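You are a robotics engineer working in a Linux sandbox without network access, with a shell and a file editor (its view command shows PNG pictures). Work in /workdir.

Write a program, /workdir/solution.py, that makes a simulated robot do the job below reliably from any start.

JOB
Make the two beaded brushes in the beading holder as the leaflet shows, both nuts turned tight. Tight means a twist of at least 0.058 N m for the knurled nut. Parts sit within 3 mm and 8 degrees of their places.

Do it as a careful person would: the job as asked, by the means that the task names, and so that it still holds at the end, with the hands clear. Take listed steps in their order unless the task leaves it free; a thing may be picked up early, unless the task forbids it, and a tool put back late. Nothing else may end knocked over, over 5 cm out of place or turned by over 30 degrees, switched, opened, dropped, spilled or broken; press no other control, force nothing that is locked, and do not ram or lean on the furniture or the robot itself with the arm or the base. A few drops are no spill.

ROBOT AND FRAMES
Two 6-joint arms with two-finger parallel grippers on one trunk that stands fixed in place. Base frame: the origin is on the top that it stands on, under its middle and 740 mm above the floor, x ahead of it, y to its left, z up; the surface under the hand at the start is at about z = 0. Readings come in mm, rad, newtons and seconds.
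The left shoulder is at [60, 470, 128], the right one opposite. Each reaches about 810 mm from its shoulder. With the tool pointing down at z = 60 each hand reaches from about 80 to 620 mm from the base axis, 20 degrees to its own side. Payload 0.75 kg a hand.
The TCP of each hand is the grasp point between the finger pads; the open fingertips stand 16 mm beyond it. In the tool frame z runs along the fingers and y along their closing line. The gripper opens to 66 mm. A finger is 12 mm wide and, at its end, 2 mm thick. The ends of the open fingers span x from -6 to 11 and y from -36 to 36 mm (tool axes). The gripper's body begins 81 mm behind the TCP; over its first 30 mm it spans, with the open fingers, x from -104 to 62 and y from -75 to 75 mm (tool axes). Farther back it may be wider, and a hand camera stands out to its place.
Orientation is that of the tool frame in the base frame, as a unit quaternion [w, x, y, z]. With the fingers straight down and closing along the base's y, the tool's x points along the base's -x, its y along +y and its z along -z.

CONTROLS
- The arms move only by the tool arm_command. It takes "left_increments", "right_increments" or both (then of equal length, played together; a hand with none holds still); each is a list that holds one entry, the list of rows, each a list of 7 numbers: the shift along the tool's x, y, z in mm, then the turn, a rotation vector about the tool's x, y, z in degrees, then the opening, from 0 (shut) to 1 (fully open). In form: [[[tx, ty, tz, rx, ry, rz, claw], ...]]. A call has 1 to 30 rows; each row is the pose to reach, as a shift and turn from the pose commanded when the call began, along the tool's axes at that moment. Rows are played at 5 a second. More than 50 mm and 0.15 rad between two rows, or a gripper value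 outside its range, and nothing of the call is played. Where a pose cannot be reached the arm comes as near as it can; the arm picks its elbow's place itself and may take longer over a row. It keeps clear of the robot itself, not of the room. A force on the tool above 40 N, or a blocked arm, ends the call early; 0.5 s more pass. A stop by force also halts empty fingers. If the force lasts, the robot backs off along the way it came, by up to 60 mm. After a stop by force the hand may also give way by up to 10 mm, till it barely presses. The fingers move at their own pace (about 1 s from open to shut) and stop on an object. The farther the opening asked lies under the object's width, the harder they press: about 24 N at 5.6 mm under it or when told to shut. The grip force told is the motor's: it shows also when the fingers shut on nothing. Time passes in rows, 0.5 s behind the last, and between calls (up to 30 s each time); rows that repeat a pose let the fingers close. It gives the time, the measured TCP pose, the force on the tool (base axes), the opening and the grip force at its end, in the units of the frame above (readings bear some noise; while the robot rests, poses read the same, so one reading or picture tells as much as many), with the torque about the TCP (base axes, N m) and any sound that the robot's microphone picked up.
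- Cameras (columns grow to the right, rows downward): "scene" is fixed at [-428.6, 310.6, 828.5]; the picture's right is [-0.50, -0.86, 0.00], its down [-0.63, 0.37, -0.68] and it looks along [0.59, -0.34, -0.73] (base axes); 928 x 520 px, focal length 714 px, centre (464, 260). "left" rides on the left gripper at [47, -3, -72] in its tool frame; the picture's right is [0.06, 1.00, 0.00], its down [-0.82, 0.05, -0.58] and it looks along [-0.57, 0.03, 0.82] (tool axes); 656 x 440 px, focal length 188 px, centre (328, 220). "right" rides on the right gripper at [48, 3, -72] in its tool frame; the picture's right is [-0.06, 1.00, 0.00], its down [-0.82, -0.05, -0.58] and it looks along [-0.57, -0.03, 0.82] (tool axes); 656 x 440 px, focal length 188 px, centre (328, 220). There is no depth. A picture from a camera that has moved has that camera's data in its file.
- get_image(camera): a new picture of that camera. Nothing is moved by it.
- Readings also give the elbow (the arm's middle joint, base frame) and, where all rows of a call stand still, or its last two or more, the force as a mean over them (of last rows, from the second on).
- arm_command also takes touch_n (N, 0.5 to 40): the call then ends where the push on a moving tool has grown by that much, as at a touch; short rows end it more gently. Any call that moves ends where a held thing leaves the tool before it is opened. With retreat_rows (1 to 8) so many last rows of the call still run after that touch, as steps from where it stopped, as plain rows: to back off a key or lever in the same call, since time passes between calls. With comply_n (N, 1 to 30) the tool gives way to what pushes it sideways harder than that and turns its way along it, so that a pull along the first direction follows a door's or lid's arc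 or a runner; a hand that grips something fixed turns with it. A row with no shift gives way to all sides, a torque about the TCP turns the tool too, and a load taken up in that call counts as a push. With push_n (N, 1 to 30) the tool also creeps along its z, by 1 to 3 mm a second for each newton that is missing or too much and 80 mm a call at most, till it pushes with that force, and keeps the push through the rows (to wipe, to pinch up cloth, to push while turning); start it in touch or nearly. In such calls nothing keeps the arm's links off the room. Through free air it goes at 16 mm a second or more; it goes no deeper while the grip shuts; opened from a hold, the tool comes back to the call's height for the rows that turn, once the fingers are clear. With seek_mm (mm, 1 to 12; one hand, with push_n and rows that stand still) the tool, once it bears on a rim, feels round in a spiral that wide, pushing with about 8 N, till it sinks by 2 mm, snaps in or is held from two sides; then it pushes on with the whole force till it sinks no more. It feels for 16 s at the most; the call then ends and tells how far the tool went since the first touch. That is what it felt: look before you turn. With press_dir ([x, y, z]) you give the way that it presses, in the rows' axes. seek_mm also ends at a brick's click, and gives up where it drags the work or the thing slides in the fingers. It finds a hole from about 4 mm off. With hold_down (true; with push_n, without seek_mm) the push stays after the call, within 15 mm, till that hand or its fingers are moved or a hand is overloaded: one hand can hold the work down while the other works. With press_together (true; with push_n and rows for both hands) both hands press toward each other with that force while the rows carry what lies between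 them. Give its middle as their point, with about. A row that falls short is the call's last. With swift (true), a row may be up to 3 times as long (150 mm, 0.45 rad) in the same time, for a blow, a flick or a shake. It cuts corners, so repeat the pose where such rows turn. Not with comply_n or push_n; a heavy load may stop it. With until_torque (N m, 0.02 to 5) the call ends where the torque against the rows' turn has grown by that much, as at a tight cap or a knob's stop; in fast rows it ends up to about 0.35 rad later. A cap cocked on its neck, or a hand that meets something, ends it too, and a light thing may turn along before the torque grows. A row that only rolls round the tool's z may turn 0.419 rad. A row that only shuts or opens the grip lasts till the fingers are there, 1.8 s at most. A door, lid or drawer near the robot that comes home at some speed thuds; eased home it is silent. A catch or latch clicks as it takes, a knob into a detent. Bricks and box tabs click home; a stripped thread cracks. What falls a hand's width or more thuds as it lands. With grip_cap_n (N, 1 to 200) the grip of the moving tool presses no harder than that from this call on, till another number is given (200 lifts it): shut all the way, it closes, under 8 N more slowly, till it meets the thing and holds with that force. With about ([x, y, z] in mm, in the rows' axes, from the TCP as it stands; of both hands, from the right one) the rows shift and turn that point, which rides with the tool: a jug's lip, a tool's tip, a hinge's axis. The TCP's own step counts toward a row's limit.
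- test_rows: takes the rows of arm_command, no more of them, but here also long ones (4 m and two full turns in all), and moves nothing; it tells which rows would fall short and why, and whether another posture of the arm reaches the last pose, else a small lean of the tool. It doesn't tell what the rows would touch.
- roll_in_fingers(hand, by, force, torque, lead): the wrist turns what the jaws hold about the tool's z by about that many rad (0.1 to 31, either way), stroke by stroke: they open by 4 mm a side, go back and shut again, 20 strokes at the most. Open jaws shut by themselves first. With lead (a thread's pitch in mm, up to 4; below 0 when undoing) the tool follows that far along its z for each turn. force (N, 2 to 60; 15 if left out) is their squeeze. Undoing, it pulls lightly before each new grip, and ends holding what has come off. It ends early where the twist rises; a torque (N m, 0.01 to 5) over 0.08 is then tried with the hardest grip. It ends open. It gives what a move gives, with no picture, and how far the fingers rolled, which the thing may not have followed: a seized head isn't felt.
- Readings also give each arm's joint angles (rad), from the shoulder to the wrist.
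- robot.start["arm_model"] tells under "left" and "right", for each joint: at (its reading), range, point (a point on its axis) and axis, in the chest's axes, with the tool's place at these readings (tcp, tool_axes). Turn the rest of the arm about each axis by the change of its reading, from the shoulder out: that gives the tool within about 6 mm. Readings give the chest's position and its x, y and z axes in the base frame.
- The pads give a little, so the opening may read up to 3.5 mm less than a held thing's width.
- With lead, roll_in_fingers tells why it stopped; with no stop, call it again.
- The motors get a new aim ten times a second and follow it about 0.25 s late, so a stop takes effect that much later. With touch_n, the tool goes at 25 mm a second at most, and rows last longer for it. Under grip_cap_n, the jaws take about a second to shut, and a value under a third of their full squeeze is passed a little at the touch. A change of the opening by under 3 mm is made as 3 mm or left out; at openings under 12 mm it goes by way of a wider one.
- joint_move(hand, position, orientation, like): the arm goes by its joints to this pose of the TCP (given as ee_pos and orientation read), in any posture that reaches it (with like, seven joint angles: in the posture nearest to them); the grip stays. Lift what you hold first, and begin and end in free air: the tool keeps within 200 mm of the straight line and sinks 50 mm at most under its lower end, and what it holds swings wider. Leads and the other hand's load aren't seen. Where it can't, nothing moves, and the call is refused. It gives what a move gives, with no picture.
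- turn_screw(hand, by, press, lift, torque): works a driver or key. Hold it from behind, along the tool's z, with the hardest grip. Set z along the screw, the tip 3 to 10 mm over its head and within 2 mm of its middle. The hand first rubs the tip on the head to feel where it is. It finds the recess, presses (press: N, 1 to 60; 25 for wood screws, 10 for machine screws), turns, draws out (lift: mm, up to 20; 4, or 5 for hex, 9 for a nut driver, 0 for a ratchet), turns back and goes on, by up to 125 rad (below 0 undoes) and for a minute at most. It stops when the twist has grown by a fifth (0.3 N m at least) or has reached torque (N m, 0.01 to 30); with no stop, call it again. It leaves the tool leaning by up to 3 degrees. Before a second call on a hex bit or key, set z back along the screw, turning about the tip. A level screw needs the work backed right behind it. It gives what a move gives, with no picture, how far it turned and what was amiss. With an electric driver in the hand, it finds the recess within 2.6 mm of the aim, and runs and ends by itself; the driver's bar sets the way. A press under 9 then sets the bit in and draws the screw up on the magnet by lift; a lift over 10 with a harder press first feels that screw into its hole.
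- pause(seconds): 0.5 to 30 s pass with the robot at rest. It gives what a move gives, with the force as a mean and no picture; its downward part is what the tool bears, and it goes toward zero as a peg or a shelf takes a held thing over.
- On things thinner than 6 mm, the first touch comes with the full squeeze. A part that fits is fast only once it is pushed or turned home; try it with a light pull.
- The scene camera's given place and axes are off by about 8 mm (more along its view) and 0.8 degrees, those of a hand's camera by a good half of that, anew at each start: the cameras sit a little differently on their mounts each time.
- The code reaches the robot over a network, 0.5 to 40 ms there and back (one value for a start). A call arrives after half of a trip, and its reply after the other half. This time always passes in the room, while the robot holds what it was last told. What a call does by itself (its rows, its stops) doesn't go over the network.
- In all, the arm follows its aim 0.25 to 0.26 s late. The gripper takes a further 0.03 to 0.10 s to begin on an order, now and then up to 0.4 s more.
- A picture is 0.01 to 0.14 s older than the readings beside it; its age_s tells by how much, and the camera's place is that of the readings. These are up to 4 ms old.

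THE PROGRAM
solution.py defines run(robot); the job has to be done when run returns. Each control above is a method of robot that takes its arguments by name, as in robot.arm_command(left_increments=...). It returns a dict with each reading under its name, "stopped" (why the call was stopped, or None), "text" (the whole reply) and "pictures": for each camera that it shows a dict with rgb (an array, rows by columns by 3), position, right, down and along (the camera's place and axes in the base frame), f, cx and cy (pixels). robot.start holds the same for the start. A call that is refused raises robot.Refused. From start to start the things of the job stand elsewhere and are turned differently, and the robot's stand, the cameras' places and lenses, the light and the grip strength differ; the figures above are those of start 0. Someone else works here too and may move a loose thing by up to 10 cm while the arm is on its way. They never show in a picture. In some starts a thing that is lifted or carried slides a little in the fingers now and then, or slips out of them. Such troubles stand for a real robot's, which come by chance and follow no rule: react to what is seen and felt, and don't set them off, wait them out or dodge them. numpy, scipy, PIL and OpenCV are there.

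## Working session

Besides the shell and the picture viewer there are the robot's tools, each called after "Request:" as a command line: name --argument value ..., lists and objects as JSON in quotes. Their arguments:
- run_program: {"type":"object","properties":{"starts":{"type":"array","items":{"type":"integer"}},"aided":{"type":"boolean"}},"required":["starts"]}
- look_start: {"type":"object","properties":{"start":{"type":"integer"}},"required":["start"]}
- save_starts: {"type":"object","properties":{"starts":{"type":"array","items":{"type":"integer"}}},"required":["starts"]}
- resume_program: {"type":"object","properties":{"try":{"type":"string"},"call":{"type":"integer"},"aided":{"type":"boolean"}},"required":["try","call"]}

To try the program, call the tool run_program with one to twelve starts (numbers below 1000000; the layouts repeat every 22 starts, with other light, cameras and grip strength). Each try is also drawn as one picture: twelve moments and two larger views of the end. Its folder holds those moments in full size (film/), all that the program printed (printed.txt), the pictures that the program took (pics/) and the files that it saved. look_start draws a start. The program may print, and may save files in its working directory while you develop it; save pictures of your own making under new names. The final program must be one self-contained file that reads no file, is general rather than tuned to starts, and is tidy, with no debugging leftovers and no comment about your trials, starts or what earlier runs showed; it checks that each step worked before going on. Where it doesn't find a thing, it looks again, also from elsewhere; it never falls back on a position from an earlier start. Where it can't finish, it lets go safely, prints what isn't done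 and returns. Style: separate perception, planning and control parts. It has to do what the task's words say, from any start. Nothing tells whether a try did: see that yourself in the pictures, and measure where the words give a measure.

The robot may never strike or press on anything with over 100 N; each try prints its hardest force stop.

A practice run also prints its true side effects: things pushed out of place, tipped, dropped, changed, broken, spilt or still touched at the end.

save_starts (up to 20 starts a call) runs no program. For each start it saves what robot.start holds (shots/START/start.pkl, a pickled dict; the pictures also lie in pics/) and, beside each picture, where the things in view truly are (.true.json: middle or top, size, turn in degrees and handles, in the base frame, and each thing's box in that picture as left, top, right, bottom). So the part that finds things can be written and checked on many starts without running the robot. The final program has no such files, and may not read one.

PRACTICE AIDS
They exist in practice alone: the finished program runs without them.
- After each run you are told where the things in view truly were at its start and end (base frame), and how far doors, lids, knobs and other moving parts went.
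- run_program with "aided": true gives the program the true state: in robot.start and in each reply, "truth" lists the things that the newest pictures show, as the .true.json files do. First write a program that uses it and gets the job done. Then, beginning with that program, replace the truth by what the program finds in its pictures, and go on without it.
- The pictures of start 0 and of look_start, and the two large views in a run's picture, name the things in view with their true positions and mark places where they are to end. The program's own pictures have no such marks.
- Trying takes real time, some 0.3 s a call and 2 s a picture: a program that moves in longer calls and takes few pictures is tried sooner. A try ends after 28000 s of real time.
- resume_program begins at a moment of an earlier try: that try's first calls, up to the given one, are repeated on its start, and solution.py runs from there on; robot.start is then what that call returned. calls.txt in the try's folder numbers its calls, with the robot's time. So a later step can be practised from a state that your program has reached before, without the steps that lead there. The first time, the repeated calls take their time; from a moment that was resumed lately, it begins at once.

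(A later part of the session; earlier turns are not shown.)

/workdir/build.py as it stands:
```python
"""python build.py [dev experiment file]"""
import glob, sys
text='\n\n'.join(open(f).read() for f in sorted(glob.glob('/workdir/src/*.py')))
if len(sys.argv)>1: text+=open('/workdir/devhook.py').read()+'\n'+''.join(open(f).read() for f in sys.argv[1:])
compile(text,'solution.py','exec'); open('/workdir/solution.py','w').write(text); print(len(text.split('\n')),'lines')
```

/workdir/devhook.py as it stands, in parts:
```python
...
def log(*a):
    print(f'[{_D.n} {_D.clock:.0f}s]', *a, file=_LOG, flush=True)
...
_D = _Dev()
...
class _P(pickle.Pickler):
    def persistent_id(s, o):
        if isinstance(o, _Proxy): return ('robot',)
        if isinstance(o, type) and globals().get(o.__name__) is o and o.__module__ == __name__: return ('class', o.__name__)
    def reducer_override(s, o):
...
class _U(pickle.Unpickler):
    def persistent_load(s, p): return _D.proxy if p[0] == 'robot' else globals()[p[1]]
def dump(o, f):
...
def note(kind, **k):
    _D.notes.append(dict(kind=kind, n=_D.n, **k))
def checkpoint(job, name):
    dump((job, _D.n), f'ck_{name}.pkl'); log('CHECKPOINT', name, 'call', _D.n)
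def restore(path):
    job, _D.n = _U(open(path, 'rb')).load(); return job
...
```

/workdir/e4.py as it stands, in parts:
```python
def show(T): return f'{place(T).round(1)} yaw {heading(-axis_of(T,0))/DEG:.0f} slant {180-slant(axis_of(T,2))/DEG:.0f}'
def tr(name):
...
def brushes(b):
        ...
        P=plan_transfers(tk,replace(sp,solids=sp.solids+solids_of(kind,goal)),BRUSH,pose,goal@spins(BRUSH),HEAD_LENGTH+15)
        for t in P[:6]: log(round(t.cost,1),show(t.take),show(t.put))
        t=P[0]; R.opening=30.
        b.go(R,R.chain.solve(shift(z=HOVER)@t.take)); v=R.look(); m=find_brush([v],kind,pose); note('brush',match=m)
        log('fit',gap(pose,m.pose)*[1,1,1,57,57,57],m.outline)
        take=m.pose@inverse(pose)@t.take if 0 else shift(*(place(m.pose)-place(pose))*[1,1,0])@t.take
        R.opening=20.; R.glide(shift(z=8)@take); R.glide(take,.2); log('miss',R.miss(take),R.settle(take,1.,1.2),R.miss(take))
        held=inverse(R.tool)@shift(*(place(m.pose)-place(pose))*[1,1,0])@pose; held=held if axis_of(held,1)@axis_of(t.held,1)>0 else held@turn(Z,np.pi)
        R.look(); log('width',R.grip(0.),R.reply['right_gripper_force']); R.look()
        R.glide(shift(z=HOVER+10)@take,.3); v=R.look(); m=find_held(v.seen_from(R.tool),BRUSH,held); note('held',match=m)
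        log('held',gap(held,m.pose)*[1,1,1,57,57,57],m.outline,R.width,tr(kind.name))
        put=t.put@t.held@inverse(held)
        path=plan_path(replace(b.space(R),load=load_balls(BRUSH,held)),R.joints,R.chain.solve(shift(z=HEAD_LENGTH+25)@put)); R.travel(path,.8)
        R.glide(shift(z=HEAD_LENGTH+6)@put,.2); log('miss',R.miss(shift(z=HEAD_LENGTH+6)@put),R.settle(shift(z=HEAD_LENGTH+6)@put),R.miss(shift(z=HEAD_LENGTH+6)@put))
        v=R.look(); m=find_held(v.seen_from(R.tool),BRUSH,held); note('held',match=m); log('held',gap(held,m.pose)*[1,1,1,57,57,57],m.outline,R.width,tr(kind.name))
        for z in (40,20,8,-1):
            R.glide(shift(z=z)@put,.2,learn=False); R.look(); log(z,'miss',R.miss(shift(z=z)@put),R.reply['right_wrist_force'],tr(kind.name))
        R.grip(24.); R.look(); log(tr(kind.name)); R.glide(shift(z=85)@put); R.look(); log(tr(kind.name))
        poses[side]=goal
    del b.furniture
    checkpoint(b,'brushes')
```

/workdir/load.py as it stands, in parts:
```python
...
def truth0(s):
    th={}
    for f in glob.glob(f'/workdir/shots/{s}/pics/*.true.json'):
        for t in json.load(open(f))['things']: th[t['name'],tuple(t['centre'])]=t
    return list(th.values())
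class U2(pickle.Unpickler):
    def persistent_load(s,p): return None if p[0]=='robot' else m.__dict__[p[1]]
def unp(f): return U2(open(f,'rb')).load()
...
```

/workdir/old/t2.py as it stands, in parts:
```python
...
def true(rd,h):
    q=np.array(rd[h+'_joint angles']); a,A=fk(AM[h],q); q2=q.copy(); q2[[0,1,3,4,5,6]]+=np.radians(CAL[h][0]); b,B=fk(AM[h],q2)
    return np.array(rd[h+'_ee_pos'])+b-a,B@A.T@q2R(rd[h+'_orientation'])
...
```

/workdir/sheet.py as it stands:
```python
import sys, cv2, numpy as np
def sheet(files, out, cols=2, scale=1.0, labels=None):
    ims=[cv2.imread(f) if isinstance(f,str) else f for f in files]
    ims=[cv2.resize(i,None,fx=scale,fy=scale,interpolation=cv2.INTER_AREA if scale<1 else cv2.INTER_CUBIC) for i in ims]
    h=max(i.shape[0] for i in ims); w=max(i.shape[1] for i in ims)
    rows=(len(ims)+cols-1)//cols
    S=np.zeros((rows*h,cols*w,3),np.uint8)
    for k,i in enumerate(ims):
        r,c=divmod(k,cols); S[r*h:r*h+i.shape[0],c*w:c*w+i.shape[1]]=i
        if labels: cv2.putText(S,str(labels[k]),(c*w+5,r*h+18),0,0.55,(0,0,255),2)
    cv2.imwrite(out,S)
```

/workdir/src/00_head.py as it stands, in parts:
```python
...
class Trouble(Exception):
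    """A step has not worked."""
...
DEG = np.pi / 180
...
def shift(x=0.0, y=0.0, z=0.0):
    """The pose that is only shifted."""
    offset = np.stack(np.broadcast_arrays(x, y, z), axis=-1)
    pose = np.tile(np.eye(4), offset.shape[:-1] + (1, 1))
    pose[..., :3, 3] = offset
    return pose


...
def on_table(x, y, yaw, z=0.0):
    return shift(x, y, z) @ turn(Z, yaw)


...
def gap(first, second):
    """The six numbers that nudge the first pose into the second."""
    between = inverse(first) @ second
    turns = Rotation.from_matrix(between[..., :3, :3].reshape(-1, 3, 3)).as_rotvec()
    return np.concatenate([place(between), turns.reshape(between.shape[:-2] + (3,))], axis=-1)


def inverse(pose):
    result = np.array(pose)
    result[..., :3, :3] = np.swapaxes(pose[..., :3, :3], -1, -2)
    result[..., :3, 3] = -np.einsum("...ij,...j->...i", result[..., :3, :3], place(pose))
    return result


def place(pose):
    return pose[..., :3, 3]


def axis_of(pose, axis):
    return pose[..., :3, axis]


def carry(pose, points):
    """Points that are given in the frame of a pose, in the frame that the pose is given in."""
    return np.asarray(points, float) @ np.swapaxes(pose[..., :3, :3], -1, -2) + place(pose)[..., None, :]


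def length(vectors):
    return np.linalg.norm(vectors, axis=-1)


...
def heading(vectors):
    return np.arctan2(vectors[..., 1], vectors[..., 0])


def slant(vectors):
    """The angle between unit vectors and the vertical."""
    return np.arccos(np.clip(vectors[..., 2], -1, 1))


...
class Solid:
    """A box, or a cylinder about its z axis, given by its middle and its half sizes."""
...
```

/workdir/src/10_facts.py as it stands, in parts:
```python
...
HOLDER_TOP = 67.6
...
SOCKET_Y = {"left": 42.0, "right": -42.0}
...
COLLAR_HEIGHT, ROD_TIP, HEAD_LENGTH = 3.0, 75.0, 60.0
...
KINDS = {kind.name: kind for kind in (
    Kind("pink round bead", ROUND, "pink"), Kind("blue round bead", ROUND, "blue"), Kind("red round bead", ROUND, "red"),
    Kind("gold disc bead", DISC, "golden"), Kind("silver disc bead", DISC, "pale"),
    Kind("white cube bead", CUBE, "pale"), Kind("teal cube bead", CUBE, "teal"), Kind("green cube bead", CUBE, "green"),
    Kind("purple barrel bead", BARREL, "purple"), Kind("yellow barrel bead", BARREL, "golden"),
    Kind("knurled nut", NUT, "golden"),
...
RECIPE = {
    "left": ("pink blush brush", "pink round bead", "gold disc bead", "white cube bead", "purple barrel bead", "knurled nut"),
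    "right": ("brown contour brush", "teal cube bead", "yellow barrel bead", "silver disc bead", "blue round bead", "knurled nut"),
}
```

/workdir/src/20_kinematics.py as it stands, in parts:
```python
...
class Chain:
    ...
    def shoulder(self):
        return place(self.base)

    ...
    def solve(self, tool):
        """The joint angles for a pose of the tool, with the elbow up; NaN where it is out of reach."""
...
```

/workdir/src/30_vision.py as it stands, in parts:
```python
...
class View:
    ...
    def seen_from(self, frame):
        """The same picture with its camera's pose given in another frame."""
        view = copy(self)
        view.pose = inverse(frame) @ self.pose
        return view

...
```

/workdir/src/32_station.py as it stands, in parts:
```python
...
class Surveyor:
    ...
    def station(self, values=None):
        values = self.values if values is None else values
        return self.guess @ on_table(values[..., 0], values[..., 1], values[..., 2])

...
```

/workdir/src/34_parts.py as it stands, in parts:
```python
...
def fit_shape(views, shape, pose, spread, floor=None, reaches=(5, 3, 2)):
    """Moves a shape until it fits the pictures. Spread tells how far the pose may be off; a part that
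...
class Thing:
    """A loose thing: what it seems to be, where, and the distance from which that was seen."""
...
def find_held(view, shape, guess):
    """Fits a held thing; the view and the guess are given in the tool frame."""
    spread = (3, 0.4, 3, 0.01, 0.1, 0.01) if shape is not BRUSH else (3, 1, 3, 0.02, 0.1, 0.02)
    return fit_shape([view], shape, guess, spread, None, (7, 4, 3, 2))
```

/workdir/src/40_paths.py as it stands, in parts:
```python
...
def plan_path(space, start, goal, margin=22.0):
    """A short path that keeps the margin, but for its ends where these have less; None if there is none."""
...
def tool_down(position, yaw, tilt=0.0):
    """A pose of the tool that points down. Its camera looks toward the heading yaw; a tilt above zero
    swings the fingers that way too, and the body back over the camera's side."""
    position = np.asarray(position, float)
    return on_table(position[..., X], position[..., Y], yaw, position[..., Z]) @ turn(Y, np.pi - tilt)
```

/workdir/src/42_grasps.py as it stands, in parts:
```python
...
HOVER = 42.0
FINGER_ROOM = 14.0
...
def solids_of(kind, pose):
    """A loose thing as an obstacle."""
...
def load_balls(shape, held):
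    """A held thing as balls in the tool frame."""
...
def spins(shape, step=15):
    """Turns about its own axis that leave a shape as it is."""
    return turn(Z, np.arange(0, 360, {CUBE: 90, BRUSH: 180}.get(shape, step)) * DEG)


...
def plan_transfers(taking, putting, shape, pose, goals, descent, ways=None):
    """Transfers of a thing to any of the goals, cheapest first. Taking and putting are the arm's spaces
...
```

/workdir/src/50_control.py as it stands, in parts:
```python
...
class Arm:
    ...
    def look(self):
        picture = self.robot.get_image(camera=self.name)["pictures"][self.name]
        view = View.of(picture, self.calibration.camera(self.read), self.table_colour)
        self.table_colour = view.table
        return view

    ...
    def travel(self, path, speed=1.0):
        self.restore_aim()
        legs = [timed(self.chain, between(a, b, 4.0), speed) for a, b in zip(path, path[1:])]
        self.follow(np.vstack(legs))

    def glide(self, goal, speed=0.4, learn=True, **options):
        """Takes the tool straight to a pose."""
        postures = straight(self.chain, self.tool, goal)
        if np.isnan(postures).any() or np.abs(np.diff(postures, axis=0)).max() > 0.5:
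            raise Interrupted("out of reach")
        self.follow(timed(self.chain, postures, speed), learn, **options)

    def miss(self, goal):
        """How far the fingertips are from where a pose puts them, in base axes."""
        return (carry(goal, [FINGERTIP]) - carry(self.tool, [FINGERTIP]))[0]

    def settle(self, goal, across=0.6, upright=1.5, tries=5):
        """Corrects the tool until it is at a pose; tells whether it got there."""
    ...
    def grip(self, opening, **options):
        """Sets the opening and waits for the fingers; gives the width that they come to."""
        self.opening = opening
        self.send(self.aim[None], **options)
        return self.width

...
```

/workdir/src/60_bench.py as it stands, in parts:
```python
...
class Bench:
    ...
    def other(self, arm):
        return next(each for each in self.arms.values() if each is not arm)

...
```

View /workdir/v/a.png

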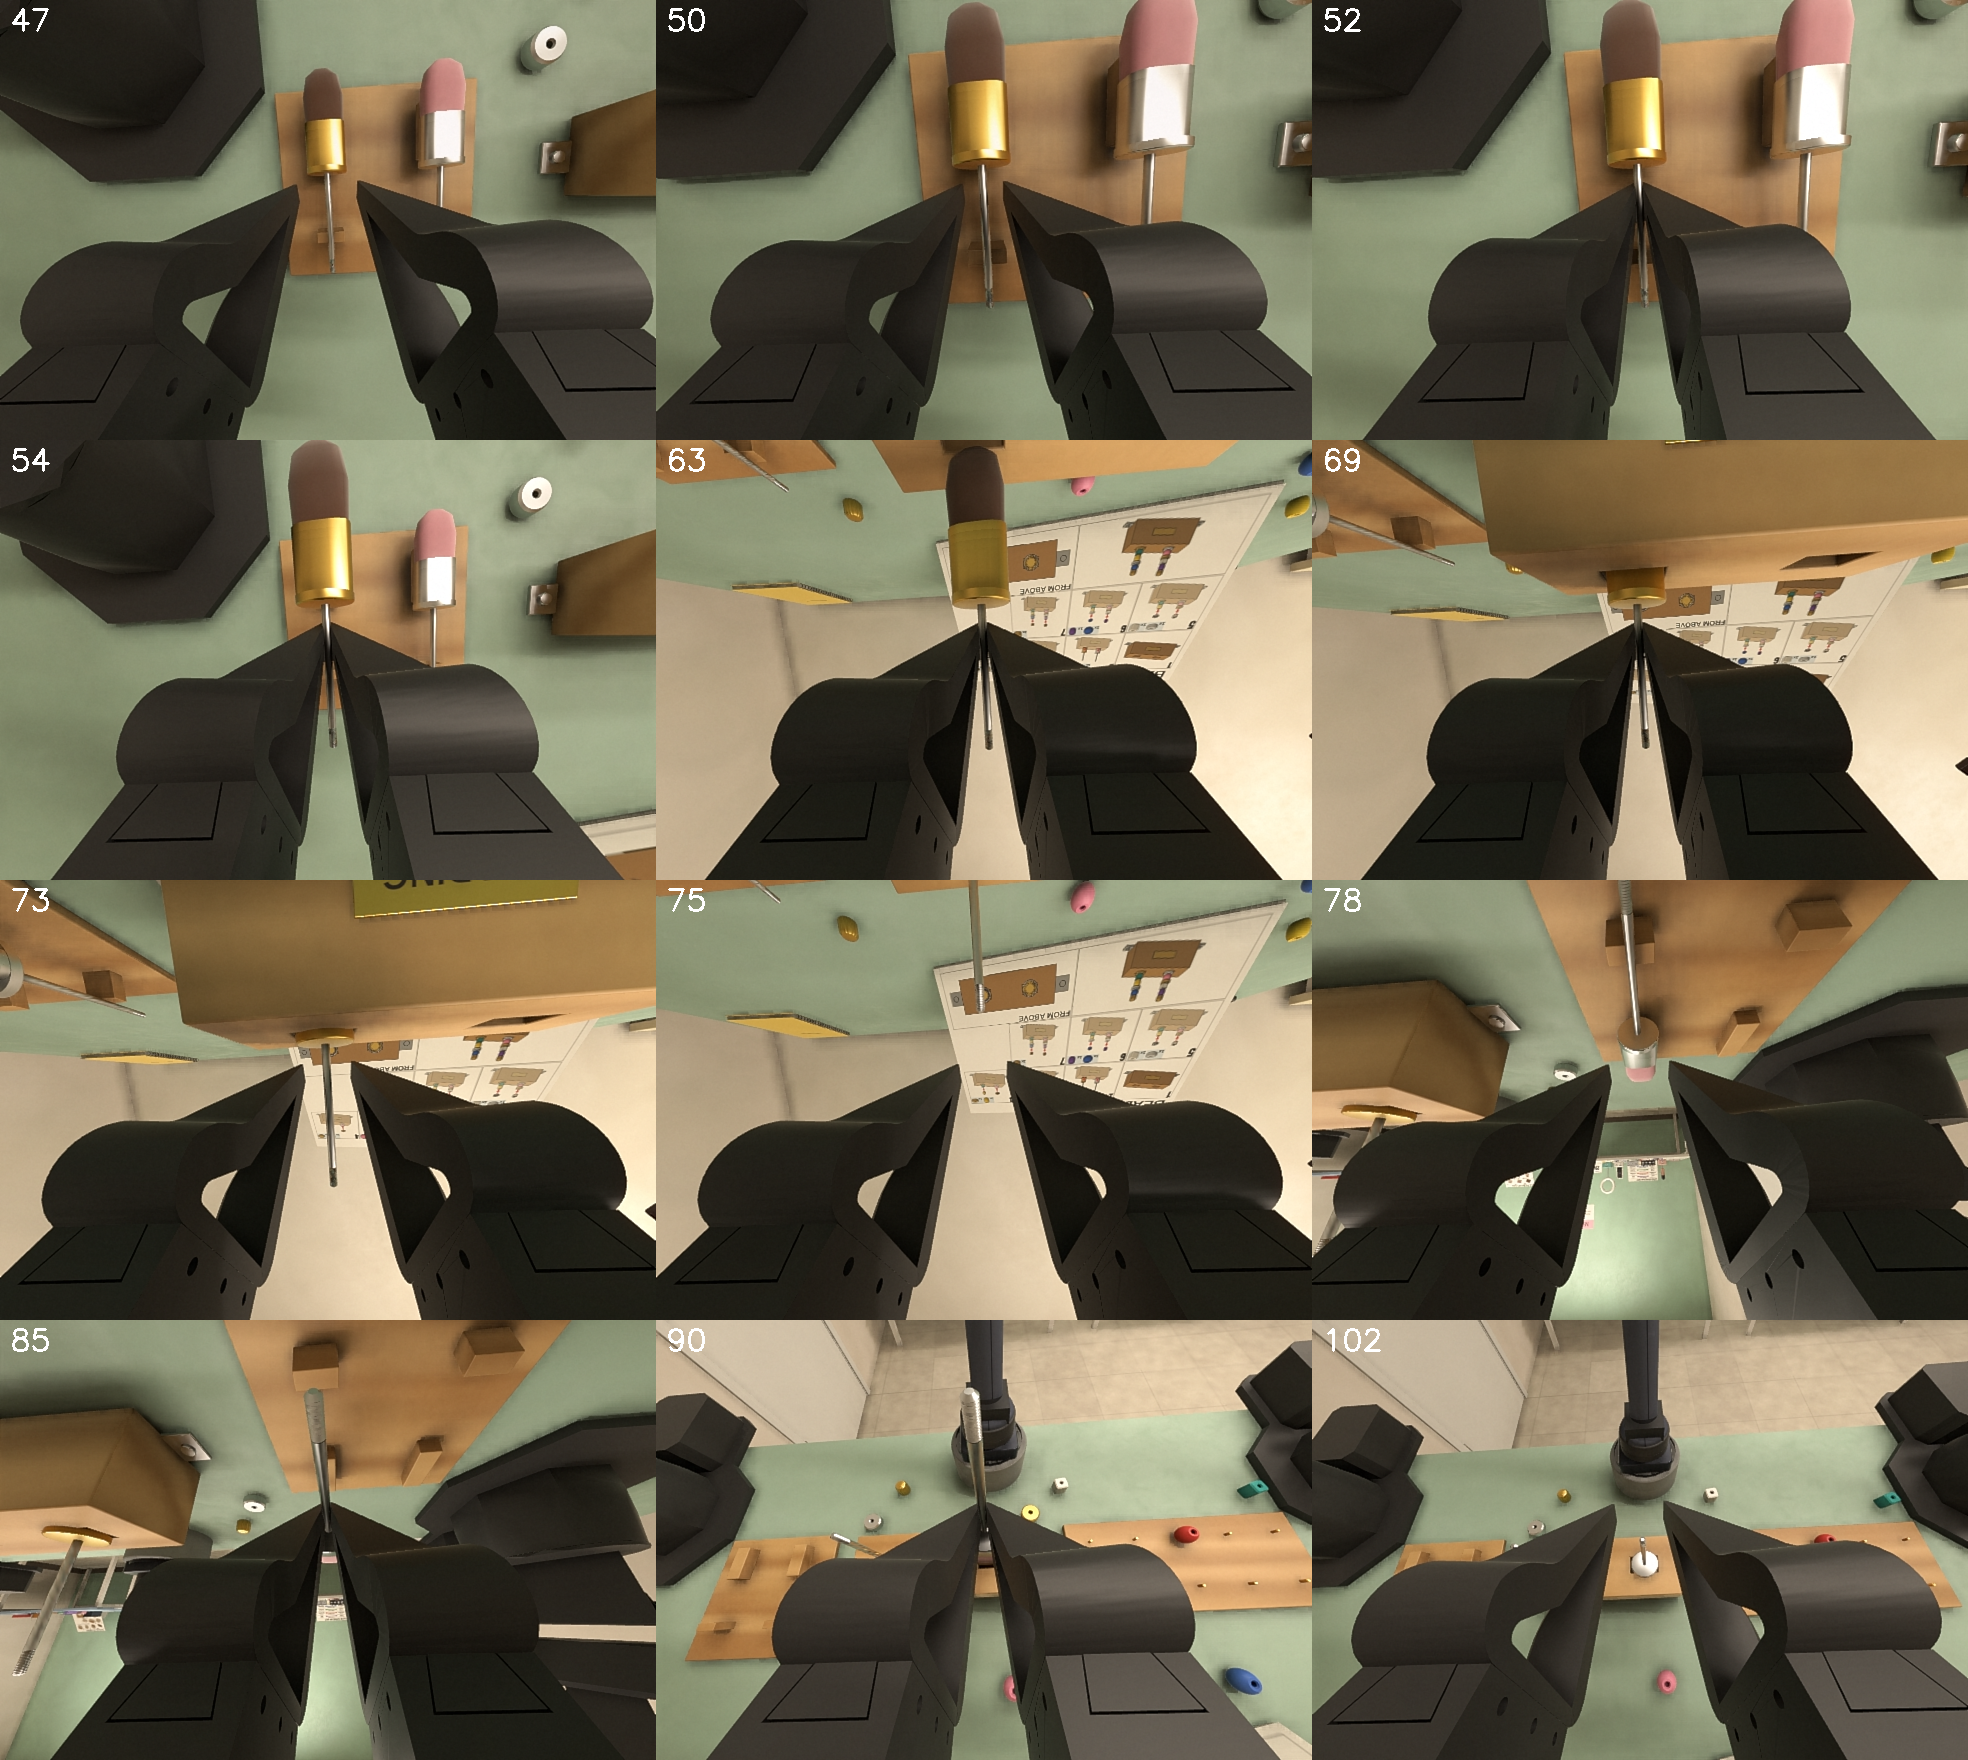

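```bash
cd /workdir && python - <<'E'
from load import *
for t in truth0(4): print({k:t[k] for k in t if k not in('box',)})
E
tail -5 runs/012_start4/calls.txt
```

```text
{'name': 'pink blush brush', 'centre': [172.0, -247.0, 26.0], 'size': [27.0, 27.0, 135.0], 'yaw': -90.0, 'tilt': 90, 'foot_top_z': [13.0, 40.0]}
{'name': 'pink round bead', 'centre': [283.0, 10.0, 9.0], 'size': [21.0, 21.0, 18.0], 'yaw': -121.0, 'tilt': 0, 'foot_top_z': [0.0, 18.0]}
{'name': 'gold disc bead', 'centre': [91.0, 50.0, 5.0], 'size': [24.0, 24.0, 10.0], 'yaw': 17.0, 'tilt': 0, 'foot_top_z': [0.0, 10.0]}
{'name': 'white cube bead', 'centre': [52.0, 95.0, 8.0], 'size': [16.0, 16.0, 16.0], 'yaw': 8.0, 'tilt': 0, 'foot_top_z': [0.0, 16.0]}
{'name': 'purple barrel bead', 'centre': [183.0, 460.0, 10.0], 'size': [17.0, 17.0, 20.0], 'yaw': -50.0, 'tilt': 0, 'foot_top_z': [0.0, 20.0]}
{'name': 'brown contour brush', 'centre': [172.0, -323.0, 26.0], 'size': [27.0, 27.0, 135.0], 'yaw': -90.0, 'tilt': 90, 'foot_top_z': [13.0, 40.0]}
{'name': 'teal cube bead', 'centre': [77.0, 339.0, 8.0], 'size': [16.0, 16.0, 16.0], 'yaw': 15.0, 'tilt': 0, 'foot_top_z': [0.0, 16.0]}
{'name': 'yellow barrel bead', 'centre': [357.0, 323.0, 10.0], 'size': [17.0, 17.0, 20.0], 'yaw': -167.0, 'tilt': 0, 'foot_top_z': [0.0, 20.0]}
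{'name': 'silver disc bead', 'centre': [89.0, -165.0, 5.0], 'size': [24.0, 24.0, 10.0], 'yaw': -179.0, 'tilt': 0, 'foot_top_z': [0.0, 10.0]}
{'name': 'blue round bead', 'centre': [283.0, 228.0, 9.0], 'size': [21.0, 21.0, 18.0], 'yaw': 132.0, 'tilt': 0, 'foot_top_z': [0.0, 18.0]}
{'name': 'knurled nut', 'centre': [38.0, -128.0, 9.0], 'size': [18.0, 18.0, 17.0], 'yaw': -166.0, 'tilt': 0, 'foot_top_z': [0.0, 17.0]}
{'name': 'knurled nut', 'centre': [297.0, -231.0, 9.0], 'size': [18.0, 18.0, 17.0], 'yaw': 19.0, 'tilt': 0, 'foot_top_z': [0.0, 17.0]}
{'name': 'notebook', 'centre': [625.0, -620.0, 7.0], 'size': [155.0, 210.0, 13.0], 'yaw': -95.0, 'tilt': 0, 'foot_top_z': [0.0, 13.0]}
{'name': 'red round bead', 'centre': [136.0, 225.0, 17.0], 'size': [21.0, 21.0, 18.0], 'yaw': -90.0, 'tilt': 0, 'foot_top_z': [8.0, 26.0]}
{'name': 'green cube bead', 'centre': [194.0, 171.0, 16.0], 'size': [16.0, 16.0, 16.0], 'yaw': -90.0, 'tilt': 0, 'foot_top_z': [8.0, 24.0]}
{'name': 'leaflet', 'centre': [447.0, 58.0, 133.0], 'size': [420.0, 193.0, 265.0], 'yaw': -80.0, 'tilt': 0, 'foot_top_z': [0.0, 265.0]}
98 130.6 s get_image
99 131.5 s arm_command
100 131.5 s get_image
101 133.6 s arm_command
102 133.7 s get_image
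```

```bash
cd /workdir && cat > e5.py <<'E'
import glob, json
def show(T): return f'{place(T).round(1)} yaw {heading(-axis_of(T,0))/DEG:.0f} slant {180-slant(axis_of(T,2))/DEG:.0f}'
def tr(name):
    return {k:_D.truth[name][k] for k in ('centre','yaw','tilt')} if name in _D.truth else None
def seed(s):
    th={}
    for f in glob.glob(f'/workdir/shots/{s}/pics/*.true.json'):
        for t in json.load(open(f))['things']:
            if t['name'] in KINDS and 'brush' not in t['name']: th[tuple(t['centre'])]=Thing(KINDS[t['name']],on_table(*t['centre'][:2],t['yaw']*DEG,t['centre'][2]),300)
    return list(th.values())
def dev_main(robot):
    b=restore('/workdir/runs/012_start4/ck_brushes.pkl')
    b.things=seed(4); b.tops={'left':3.,'right':3.}; b.placed=[]
    for level in (1,2,3,4):
        for side in ('right','left'):
            bead(b,side,KINDS[RECIPE[side][level]],OFFS.pop(0))
    checkpoint(b,'beads')
OFFS=[(0,0),(0,0),(1.5,0),(0,1.5),(-2.5,0),(0,-2.5),(3.5,0),(0,0)]
def sock(b,side): return b.station@shift(0,SOCKET_Y[side],HOLDER_TOP)
def space(b,arm,opening,skip=None):
    sp=b.space(arm,opening); extra=[]
    for t in b.things:
        if t is not skip: extra+=solids_of(t.kind,t.pose)
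    for s in SOCKET_Y:
        extra+=solids_of(KINDS[RECIPE[s][0]],sock(b,s))[2:]+[Solid('stack',sock(b,s)@shift(z=b.tops[s]/2),(12,12,b.tops[s]/2),True)]
    return replace(sp,solids=sp.solids+extra)
def go(b,arm,pose,load=None,speed=1.,skip=None):
    sp=space(b,arm,arm.opening,skip)
    if load is not None: sp=replace(sp,load=load)
    path=plan_path(sp,arm.joints,arm.chain.solve(pose))
    if path is None: raise Trouble('no path')
    arm.travel(path,speed)
def choose(b,thing,goal,descent,ways=None):
    shape=thing.kind.shape; best=[]
    for arm in b.arms.values():
        o=b.other(arm); f=lambda op:(lambda sp:replace(sp,solids=[s for s in sp.solids if s.name!='arm']))(space(b,arm,op,thing))
        P=plan_transfers(f(shape.width+FINGER_ROOM),f(shape.width+8),shape,thing.pose,goal@spins(shape),descent,ways)
        if P: best.append((P[0].cost,arm.name,P[0]))
    log([(round(c,1),n,show(t.take),show(t.put)) for c,n,t in best])
    c,n,t=min(best,key=lambda x:x[0]); return b.arms[n],t
def park(b,arm):
    side=np.sign(arm.chain.shoulder[Y]); p=tool_down(arm.chain.shoulder*(1,1,0)+(220,-20*side,230),0.)
    if length(place(p)-place(arm.tool))>20: go(b,arm,p)
def pick(b,thing,goal,descent,ways=None):
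    kind=thing.kind; shape=kind.shape
    A,t=choose(b,thing,goal,descent,ways); park(b,b.other(A))
    A.opening=shape.width+FINGER_ROOM+8
    go(b,A,shift(z=HOVER)@t.take); v=A.look()
    fl=place(thing.pose)[Z]-shape.height/2
    m=fit_shape([v],shape,thing.pose,(5,5,1,.005,.005,.3),round(fl),(6,3,2)); log('fit',gap(thing.pose,m.pose)*[1,1,1,57,57,57],m.outline,m.bore)
    take=shift(*(place(m.pose)-place(thing.pose)))@t.take
    A.opening=shape.width+FINGER_ROOM; A.glide(shift(z=10)@take); A.glide(take,.2); log('miss',A.miss(take),A.settle(take,1.,1.),A.miss(take))
    held=t.held.copy(); held[:3,3]=carry(inverse(A.tool),[place(m.pose)])[0]; held[Y,3]=0
    A.look(); log('width',A.grip(0.),A.reply[A.name+'_gripper_force'],'held',place(held))
    b.things.remove(thing)
    A.glide(shift(z=HOVER)@take,.4); v=A.look(); m=find_held(v.seen_from(A.tool),shape,held); note('held',match=m,guess=held,shape=shape.name)
    log('held',gap(held,m.pose)*[1,1,1,57,57,57],m.outline,m.bore,A.width)
    return A,t,held
def bead(b,side,kind,off):
    log('=====',side,kind.name,off); shape=kind.shape
    thing=next(t for t in b.things if t.kind.name==kind.name); kind=thing.kind=KINDS[kind.name]
    goal=sock(b,side)@shift(z=b.tops[side]+shape.height/2); descent=ROD_TIP-b.tops[side]+12
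    A,t,held=pick(b,thing,goal,descent)
    put=shift(*off)@t.put@t.held@inverse(held); tip=ROD_TIP-b.tops[side]
    go(b,A,shift(z=tip+20)@put,load_balls(shape,held),.9); A.look()
    p=shift(z=tip+4)@put; A.glide(p,.2); log('miss',A.miss(p),A.settle(p),A.miss(p))
    v=A.look(); m=find_held(v.seen_from(A.tool),shape,held); note('held',match=m,guess=held,shape=shape.name); log('held',gap(held,m.pose)*[1,1,1,57,57,57],m.outline,m.bore,A.width,tr(kind.name))
    p=shift(z=max(tip-9,0))@put; A.glide(p,.1,learn=False); A.look(); log('probe',A.miss(p),A.reply[A.name+'_wrist_force'],tr(kind.name),tr(RECIPE[side][0]))
    if A.miss(p)[Z]<-4.5:
        log('BLOCKED'); put=shift(*-np.array(off))@put; p=shift(z=tip+4)@put; A.glide(p,.2,learn=False); A.settle(p); p=shift(z=max(tip-9,0))@put; A.glide(p,.1,learn=False); A.look(); log('probe',A.miss(p),A.reply[A.name+'_wrist_force'],tr(kind.name))
    put=shift(*-np.array(off)*0)@put
    A.glide(shift(z=.5)@put,.25,learn=False); A.look(); log('down',A.miss(put),A.reply[A.name+'_wrist_force'],tr(kind.name),tr(RECIPE[side][0]))
    A.grip(shape.width+8); A.glide(shift(z=tip+25)@put,.5); A.look(); log('left',tr(kind.name),tr(RECIPE[side][0]))
    b.tops[side]+=shape.height
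E
sed -i 's/^def restore(path):/def restore(path):\n    globals()["KINDS"] = KINDS/' devhook.py && sed -i '/globals()\["KINDS"\]/d' devhook.py
python - <<'E'
import re
s=open('/workdir/devhook.py').read()
s=s.replace("""        if isinstance(o, type) and""","""        if isinstance(o, Kind): return ('kind', o.name)
        if isinstance(o, Shape): return ('class', next(k for k in ('ROUND','DISC','BARREL','CUBE','NUT','BRUSH') if globals()[k] is o))
        if isinstance(o, type) and""")
s=s.replace("return _D.proxy if p[0] == 'robot' else globals()[p[1]]","return _D.proxy if p[0] == 'robot' else KINDS[p[1]] if p[0] == 'kind' else globals()[p[1]]")
open('/workdir/devhook.py','w').write(s)
s=open('/workdir/load.py').read()
s=s.replace("return None if p[0]=='robot' else m.__dict__[p[1]]","return None if p[0]=='robot' else KINDS[p[1]] if p[0]=='kind' else m.__dict__[p[1]]")
open('/workdir/load.py','w').write(s)
E
python build.py e5.py
```

```text
1609 lines
```

Request:
resume_program --try "012_start4" --call 102 --aided true

```text
start 4: the program ran to its end; ended at 334 s after 171 calls; force stops 0; side effects: none; picture: runs/013_start4/film.png
truly, at the start (base frame, mm): pink blush brush middle [172.0, -247.0, 26.0], turned -90.0 degrees; pink round bead middle [283.0, 10.0, 9.0], turned -121.0 degrees; gold disc bead middle [91.0, 50.0, 5.0], turned 17.0 degrees; white cube bead middle [52.0, 95.0, 8.0], turned 8.0 degrees; purple barrel bead middle [183.0, 460.0, 10.0], turned -50.0 degrees; brown contour brush middle [172.0, -323.0, 26.0], turned -90.0 degrees; teal cube bead middle [77.0, 339.0, 8.0], turned 15.0 degrees; yellow barrel bead middle [357.0, 323.0, 10.0], turned -167.0 degrees; silver disc bead middle [89.0, -165.0, 5.0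], turned -179.0 degrees; blue round bead middle [283.0, 228.0, 9.0], turned 132.0 degrees; knurled nut middle [38.0, -128.0, 9.0], turned -166.0 degrees; knurled nut middle [297.0, -231.0, 9.0], turned 19.0 degrees; notebook middle [625.0, -620.0, 7.0], turned -95.0 degrees; red round bead middle [136.0, 225.0, 17.0], turned -90.0 degrees; green cube bead middle [194.0, 171.0, 16.0], turned -90.0 degrees; leaflet middle [447.0, 58.0, 133.0], turned -80.0 degrees
truly, at the end (base frame, mm): pink blush brush middle [165.0, -8.0, 76.0], turned 90.0 degrees; gold disc bead middle [165.0, -8.0, 95.0], turned 27.0 degrees; brown contour brush middle [164.0, -92.0, 76.0], turned -89.0 degrees; silver disc bead middle [165.0, -92.0, 113.0], turned 164.0 degrees; blue round bead middle [164.0, -92.0, 127.0], turned 98.0 degrees; knurled nut middle [38.0, -128.0, 9.0], turned -166.0 degrees; knurled nut middle [297.0, -231.0, 9.0], turned 19.0 degrees; green cube bead middle [194.0, 171.0, 16.0], turned -90.0 degrees; leaflet middle [447.0, 58.0, 133.0], turned -80.0 degrees; red round bead middle [136.0, 225.0, 17.0], turned -90.0 degrees; notebook middle [625.0, -620.0, 7.0], turned -95.0 degrees
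last):
  File "solution.py", line 1529, in run
    dev_main(_D.proxy)
    ~~~~~~~~^^^^^^^^^^
  File "solution.py", line 1550, in dev_main
    bead(b,side,KINDS[RECIPE[side][level]],OFFS.pop(0))
    ~~~~^^^^^^^^^^^^^^^^^^^^^^^^^^^^^^^^^^^^^^^^^^^^^^^
  File "solution.py", line 1597, in bead
    A,t,held=pick(b,thing,goal,descent)
             ~~~~^^^^^^^^^^^^^^^^^^^^^^
  File "solution.py", line 1580, in pick
    A,t=choose(b,thing,goal,descent,ways); park(b,b.other(A))
        ~~~~~~^^^^^^^^^^^^^^^^^^^^^^^^^^^
  File "solution.py", line 1574, in choose
    c,n,t=min(best,key=lambda x:x[0]); return b.arms[n],t
          ~~~^^^^^^^^^^^^^^^^^^^^^^^^
ValueError: min() iterable argument is empty

calls 273 clock 334 real 209
```

```bash
cd /workdir && cut -c1-260 runs/013_start4/log.txt
```

```text
[102 0s] ===== right teal cube bead (0, 0)
[102 0s] [(np.float64(30.0), 'left', '[ 79.1 331.3  17. ] yaw -75 slant 22', '[167.  -84.7  87.6] yaw 90 slant 22')]
[105 140s] fit [ 1.52 -0.68 -0.09 -0.06 -0.02 -0.21] 0.7814770889451167 1.0
[107 143s] miss [ 0.2  -0.89  0.56] True [ 0.2  -0.89  0.56]
[109 144s] width 14.9 32.8 held [ 3.37  0.   10.47]
[111 146s] held [ 0.24  0.17 -1.9   0.03  1.42 -0.01] 0.746769895436805 0.09369805455207825 14.7
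[117 156s] miss [-0.29  0.57  1.93] True [ 0.25 -0.5  -1.24]
[118 156s] held [ 0.43  0.15 -2.59 -0.03  0.9  -0.13] 0.4685775955358969 -1.0 14.7 {'centre': [164.0, -92.0, 157.0], 'yaw': 180.0, 'tilt': 0}
[120 158s] probe [ 0.39  0.75 -2.46] [0.6, -1.9, 3.2] {'centre': [164.0, -93.0, 144.0], 'yaw': 180.0, 'tilt': 0} {'centre': [165.0, -92.0, 76.0], 'yaw': -86.0, 'tilt': 0}
[122 160s] down [-0.07 -0.15 -3.61] [0.8, -3.2, 4.3] {'centre': [165.0, -92.0, 83.0], 'yaw': 180.0, 'tilt': 0} {'centre': [165.0, -92.0, 76.0], 'yaw': -86.0, 'tilt': 0}
[125 163s] left {'centre': [165.0, -92.0, 80.0], 'yaw': 180.0, 'tilt': 0} {'centre': [165.0, -92.0, 76.0], 'yaw': -86.0, 'tilt': 0}
[125 163s] ===== left pink round bead (0, 0)
[125 163s] [(np.float64(4.7), 'left', '[280.1   7.2  19. ] yaw -136 slant 0', '[163.6 -10.7  89.6] yaw -150 slant 0'), (np.float64(4.7), 'right', '[281.1  13.5  19. ] yaw 119 slant 0', '[164.3  -5.9  89.6] yaw 135 slant 0')]
[128 172s] fit [-1.12  1.83  0.04  0.08 -0.   -4.84] 0.7244804113836948 1.0
[130 175s] miss [-0.24 -0.65 -0.85] True [-0.24 -0.65 -0.85]
[132 176s] width 18.7 32.8 held [ 3.38  0.   10.85]
[134 178s] held [ 0.18 -0.04  1.08  0.42  1.73 -0.01] 0.7691351784765914 1.0 18.7
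[138 183s] miss [ 0.31  0.65 -1.11] True [-0.09  0.1  -0.12]
[139 183s] held [0.06 0.05 1.17 0.08 0.49 0.01] 0.7580978445874543 1.0 18.7 {'centre': [165.0, -8.0, 157.0], 'yaw': -134.0, 'tilt': 0}
[141 185s] probe [ 0.35  0.41 -1.43] [2.2, -10.8, 3.0] {'centre': [164.0, -8.0, 145.0], 'yaw': -134.0, 'tilt': 0} {'centre': [165.0, -8.0, 76.0], 'yaw': 90.0, 'tilt': 0}
[143 187s] down [ 0.22  0.26 -0.28] [1.5, -2.0, 10.4] {'centre': [165.0, -8.0, 81.0], 'yaw': -133.0, 'tilt': 0} {'centre': [165.0, -8.0, 75.0], 'yaw': 90.0, 'tilt': 0}
[146 191s] left {'centre': [165.0, -8.0, 81.0], 'yaw': -133.0, 'tilt': 0} {'centre': [165.0, -8.0, 76.0], 'yaw': 90.0, 'tilt': 0}
[146 191s] ===== right yellow barrel bead (1.5, 0)
[146 191s] [(np.float64(13.1), 'left', '[351.  323.2  18.9] yaw 178 slant 12', '[164.  -87.5 105.5] yaw 120 slant 12')]
[148 195s] fit [-1.99  0.85  0.01  0.04  0.03  6.91] 0.45817791710231415 1.0
[151 198s] miss [ 0.82 -0.83  1.97] True [ 0.25  0.08 -0.83]
[153 199s] width 14.9 33.3 held [ 4.09  0.   10.86]
[155 201s] held [ 0.3  -0.08  1.34 -0.03 -2.83 -0.  ] 0.8413005981900932 1.0 14.9
[159 207s] miss [ 0.88 -0.07  1.12] True [ 0.55 -0.07  0.93]
[160 207s] held [ 0.72 -0.11 -0.23 -0.16  0.9   0.01] 0.41831194921759557 1.0 14.9 {'centre': [165.0, -91.0, 156.0], 'yaw': 136.0, 'tilt': 0}
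[162 209s] probe [-0.77 -0.52  1.62] [1.6, -15.2, 3.6] {'centre': [167.0, -91.0, 142.0], 'yaw': 136.0, 'tilt': 1} {'centre': [165.0, -92.0, 76.0], 'yaw': -86.0, 'tilt': 1}
[164 211s] down [-0.05  1.14 -1.61] [0.1, -2.4, 5.2] {'centre': [166.0, -93.0, 98.0], 'yaw': 136.0, 'tilt': 0} {'centre': [166.0, -92.0, 76.0], 'yaw': -86.0, 'tilt': 0}
[167 215s] left {'centre': [166.0, -93.0, 98.0], 'yaw': 136.0, 'tilt': 0} {'centre': [166.0, -92.0, 76.0], 'yaw': -86.0, 'tilt': 0}
[167 215s] ===== left gold disc bead (0, 1.5)
[167 215s] [(np.float64(14.5), 'left', '[94.9 49.1 17.8] yaw -13 slant 0', '[171.1  -8.7 106.4] yaw -0 slant 0'), (np.float64(14.5), 'right', '[94.9 49.1 17.8] yaw -13 slant 0', '[170.6 -10.7 106.4] yaw -30 slant 0')]
[170 224s] fit [ 1.79 -0.96  0.01 -0.06 -0.03  2.36] 0.8566352482041687 0.825439840555191
[177 231s] miss [ 0.04 -0.59  1.37] True [-0.21 -0.5  -0.75]
[179 232s] width 21.8 32.6 held [ 4.1   0.   13.54]
[181 233s] held [ 0.02 -0.13 -0.36 -0.06 -4.89 -0.02] 0.7237022238670731 0.24474665522575378 21.8
[186 239s] miss [-0.63  0.9  -1.79] True [ 0.12 -0.51  0.6 ]
[187 239s] held [-0.28  0.06  0.22 -0.41 -0.48  0.01] 0.703793151154193 0.3807620704174042 21.8 {'centre': [165.0, -6.0, 151.0], 'yaw': 30.0, 'tilt': 0}
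[189 241s] probe [-0.65  1.33 -1.69] [0.8, -2.5, 3.2] {'centre': [166.0, -8.0, 140.0], 'yaw': 30.0, 'tilt': 0} {'centre': [165.0, -8.0, 76.0], 'yaw': 90.0, 'tilt': 0}
[191 243s] down [-0.65  2.11 -3.55] [0.9, -2.0, 2.6] {'centre': [165.0, -8.0, 97.0], 'yaw': 29.0, 'tilt': 1} {'centre': [165.0, -8.0, 76.0], 'yaw': 90.0, 'tilt': 0}
[194 246s] left {'centre': [166.0, -8.0, 95.0], 'yaw': 27.0, 'tilt': 0} {'centre': [165.0, -8.0, 76.0], 'yaw': 90.0, 'tilt': 0}
[194 246s] ===== right silver disc bead (-2.5, 0)
[194 246s] [(np.float64(23.3), 'left', '[  88.1 -163.5   19.9] yaw -59 slant 22', '[165.8 -91.5 126.5] yaw -45 slant 22'), (np.float64(0.9), 'right', '[  85.  -165.1   17.8] yaw -179 slant 0', '[163.2 -91.7 124.4] yaw 165 slant 0')]
[198 257s] fit [-2.54  0.4  -0.    0.02  0.02 13.68] 0.48677123590935034 1.0
[200 259s] miss [-0.21  0.93 -0.14] True [-0.21  0.93 -0.14]
[202 261s] width 22.9 32.3 held [ 3.8   0.   12.94]
[204 262s] held [ 4.95 -0.12 -5.27  0.4   5.38  0.01] 0.6826076511474641 -1.0 22.9
[207 266s] miss [-0.    0.43  0.71] True [-0.    0.43  0.71]
[208 266s] held [ 0.2   0.1   1.05  0.16  2.2  -0.01] 0.5829189525867517 0.765565037727356 22.9 {'centre': [162.0, -92.0, 151.0], 'yaw': 164.0, 'tilt': 0}
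[210 268s] probe [ 0.11 -2.06 -7.13] [-0.4, 3.2, 17.8] {'centre': [162.0, -90.0, 147.0], 'yaw': 164.0, 'tilt': 13} {'centre': [166.0, -92.0, 76.0], 'yaw': -86.0, 'tilt': 1}
[210 268s] BLOCKED
[213 271s] probe [ 0.06 -0.7   0.69] [0.6, 1.6, 3.5] {'centre': [164.0, -91.0, 139.0], 'yaw': 164.0, 'tilt': 14}
[215 272s] down [ 0.23  0.76 -0.53] [0.4, 1.1, 5.2] {'centre': [164.0, -92.0, 114.0], 'yaw': 164.0, 'tilt': 7} {'centre': [164.0, -92.0, 76.0], 'yaw': -89.0, 'tilt': 0}
[218 275s] left {'centre': [165.0, -93.0, 113.0], 'yaw': 164.0, 'tilt': 0} {'centre': [164.0, -92.0, 76.0], 'yaw': -89.0, 'tilt': 0}
[218 275s] ===== left white cube bead (0, -2.5)
[218 275s] [(np.float64(10.3), 'left', '[52.2 93.3 19.3] yaw -82 slant 12', '[167.1 -10.4 117.9] yaw -90 slant 12'), (np.float64(11.1), 'right', '[51.4 99.  18. ] yaw 98 slant 0', '[167.1  -4.7 116.6] yaw 90 slant 0')]
[222 285s] fit [ 1.83 -0.76 -0.1  -0.03  0.06 -0.94] 0.8239933050218412 1.0
[226 290s] miss [ 0.67  1.76 -0.2 ] True [ 0.34 -0.87  0.25]
[228 291s] width 14.7 33.3 held [ 3.06  0.   10.67]
[230 292s] held [ 1.19 -0.12 -0.01  0.25  3.81 -0.28] 0.502580127585373 0.5919952690601349 14.7
[233 297s] miss [-0.26 -0.41 -0.23] True [-0.26 -0.41 -0.23]
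[234 297s] held [ 1.59  0.07 -0.49 -0.15  7.79  0.03] 0.3953082531726579 1.0 14.7 {'centre': [165.0, -11.0, 155.0], 'yaw': 0.0, 'tilt': 0}
[236 299s] probe [ 0.11  0.23 -0.35] [0.8, -1.3, 3.2] {'centre': [165.0, -11.0, 142.0], 'yaw': 0.0, 'tilt': 0} {'centre': [165.0, -9.0, 76.0], 'yaw': 89.0, 'tilt': 2}
[238 300s] down [ 0.02  0.06 -1.74] [0.2, 0.0, 3.4] {'centre': [165.0, -11.0, 109.0], 'yaw': 0.0, 'tilt': 0} {'centre': [165.0, -9.0, 76.0], 'yaw': 90.0, 'tilt': 2}
[241 303s] left {'centre': [165.0, -8.0, 108.0], 'yaw': -1.0, 'tilt': 0} {'centre': [165.0, -8.0, 76.0], 'yaw': 90.0, 'tilt': 0}
[241 303s] ===== right blue round bead (3.5, 0)
[241 303s] [(np.float64(8.0), 'left', '[277.3 229.9  17.9] yaw 162 slant 12', '[164.  -87.5 134.5] yaw 120 slant 12'), (np.float64(41.1), 'right', '[282.7 222.5  19.1] yaw 87 slant 49', '[168.4 -98.  135.7] yaw 105 slant 49')]
[243 308s] fit [-1.24 -1.53 -0.01 -0.03  0.05 -9.12] 0.8566023339364996 1.0
[245 311s] miss [ 0.12 -0.38 -0.67] True [ 0.12 -0.38 -0.67]
[247 312s] width 18.9 32.8 held [ 4.09  0.   10.7 ]
[249 313s] held [ 0.07  0.04  0.9   0.38 -0.44 -0.  ] 0.876894808590396 1.0 18.9
[257 321s] miss [ 0.69 -0.24  2.35] False [ 0.91 -0.08  0.14]
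[258 321s] held [-0.68 -0.02  2.47  0.18  3.33 -0.01] 0.4370787122803082 1.0 18.3 {'centre': [168.0, -92.0, 157.0], 'yaw': 99.0, 'tilt': 0}
[260 323s] probe [ 0.7   0.58 -7.97] [1.9, -13.8, 5.8] {'centre': [168.0, -93.0, 152.0], 'yaw': 99.0, 'tilt': 1} {'centre': [164.0, -92.0, 76.0], 'yaw': -89.0, 'tilt': 0}
[260 323s] BLOCKED
[268 330s] probe [ 0.5  -0.32 -1.38] [1.2, -15.8, 3.9] {'centre': [164.0, -92.0, 145.0], 'yaw': 99.0, 'tilt': 0}
[270 331s] down [ 0.82 -0.67 -2.69] [1.9, -14.7, 1.7] {'centre': [164.0, -92.0, 130.0], 'yaw': 99.0, 'tilt': 0} {'centre': [164.0, -92.0, 76.0], 'yaw': -89.0, 'tilt': 0}
[273 334s] left {'centre': [164.0, -92.0, 127.0], 'yaw': 98.0, 'tilt': 0} {'centre': [164.0, -92.0, 76.0], 'yaw': -89.0, 'tilt': 0}
[273 334s] ===== left purple barrel bead (0, 0)
[273 334s] []
Traceback (most recent call last):
  File "solution.py", line 1529, in run
    dev_main(_D.proxy)
    ~~~~~~~~^^^^^^^^^^
  File "solution.py", line 1550, in dev_main
    bead(b,side,KINDS[RECIPE[side][level]],OFFS.pop(0))
    ~~~~^^^^^^^^^^^^^^^^^^^^^^^^^^^^^^^^^^^^^^^^^^^^^^^
  File "solution.py", line 1597, in bead
    A,t,held=pick(b,thing,goal,descent)
             ~~~~^^^^^^^^^^^^^^^^^^^^^^
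  File "solution.py", line 1580, in pick
    A,t=choose(b,thing,goal,descent,ways); park(b,b.other(A))
        ~~~~~~^^^^^^^^^^^^^^^^^^^^^^^^^^^
  File "solution.py", line 1574, in choose
    c,n,t=min(best,key=lambda x:x[0]); return b.arms[n],t
          ~~~^^^^^^^^^^^^^^^^^^^^^^^^
ValueError: min() iterable argument is empty
```

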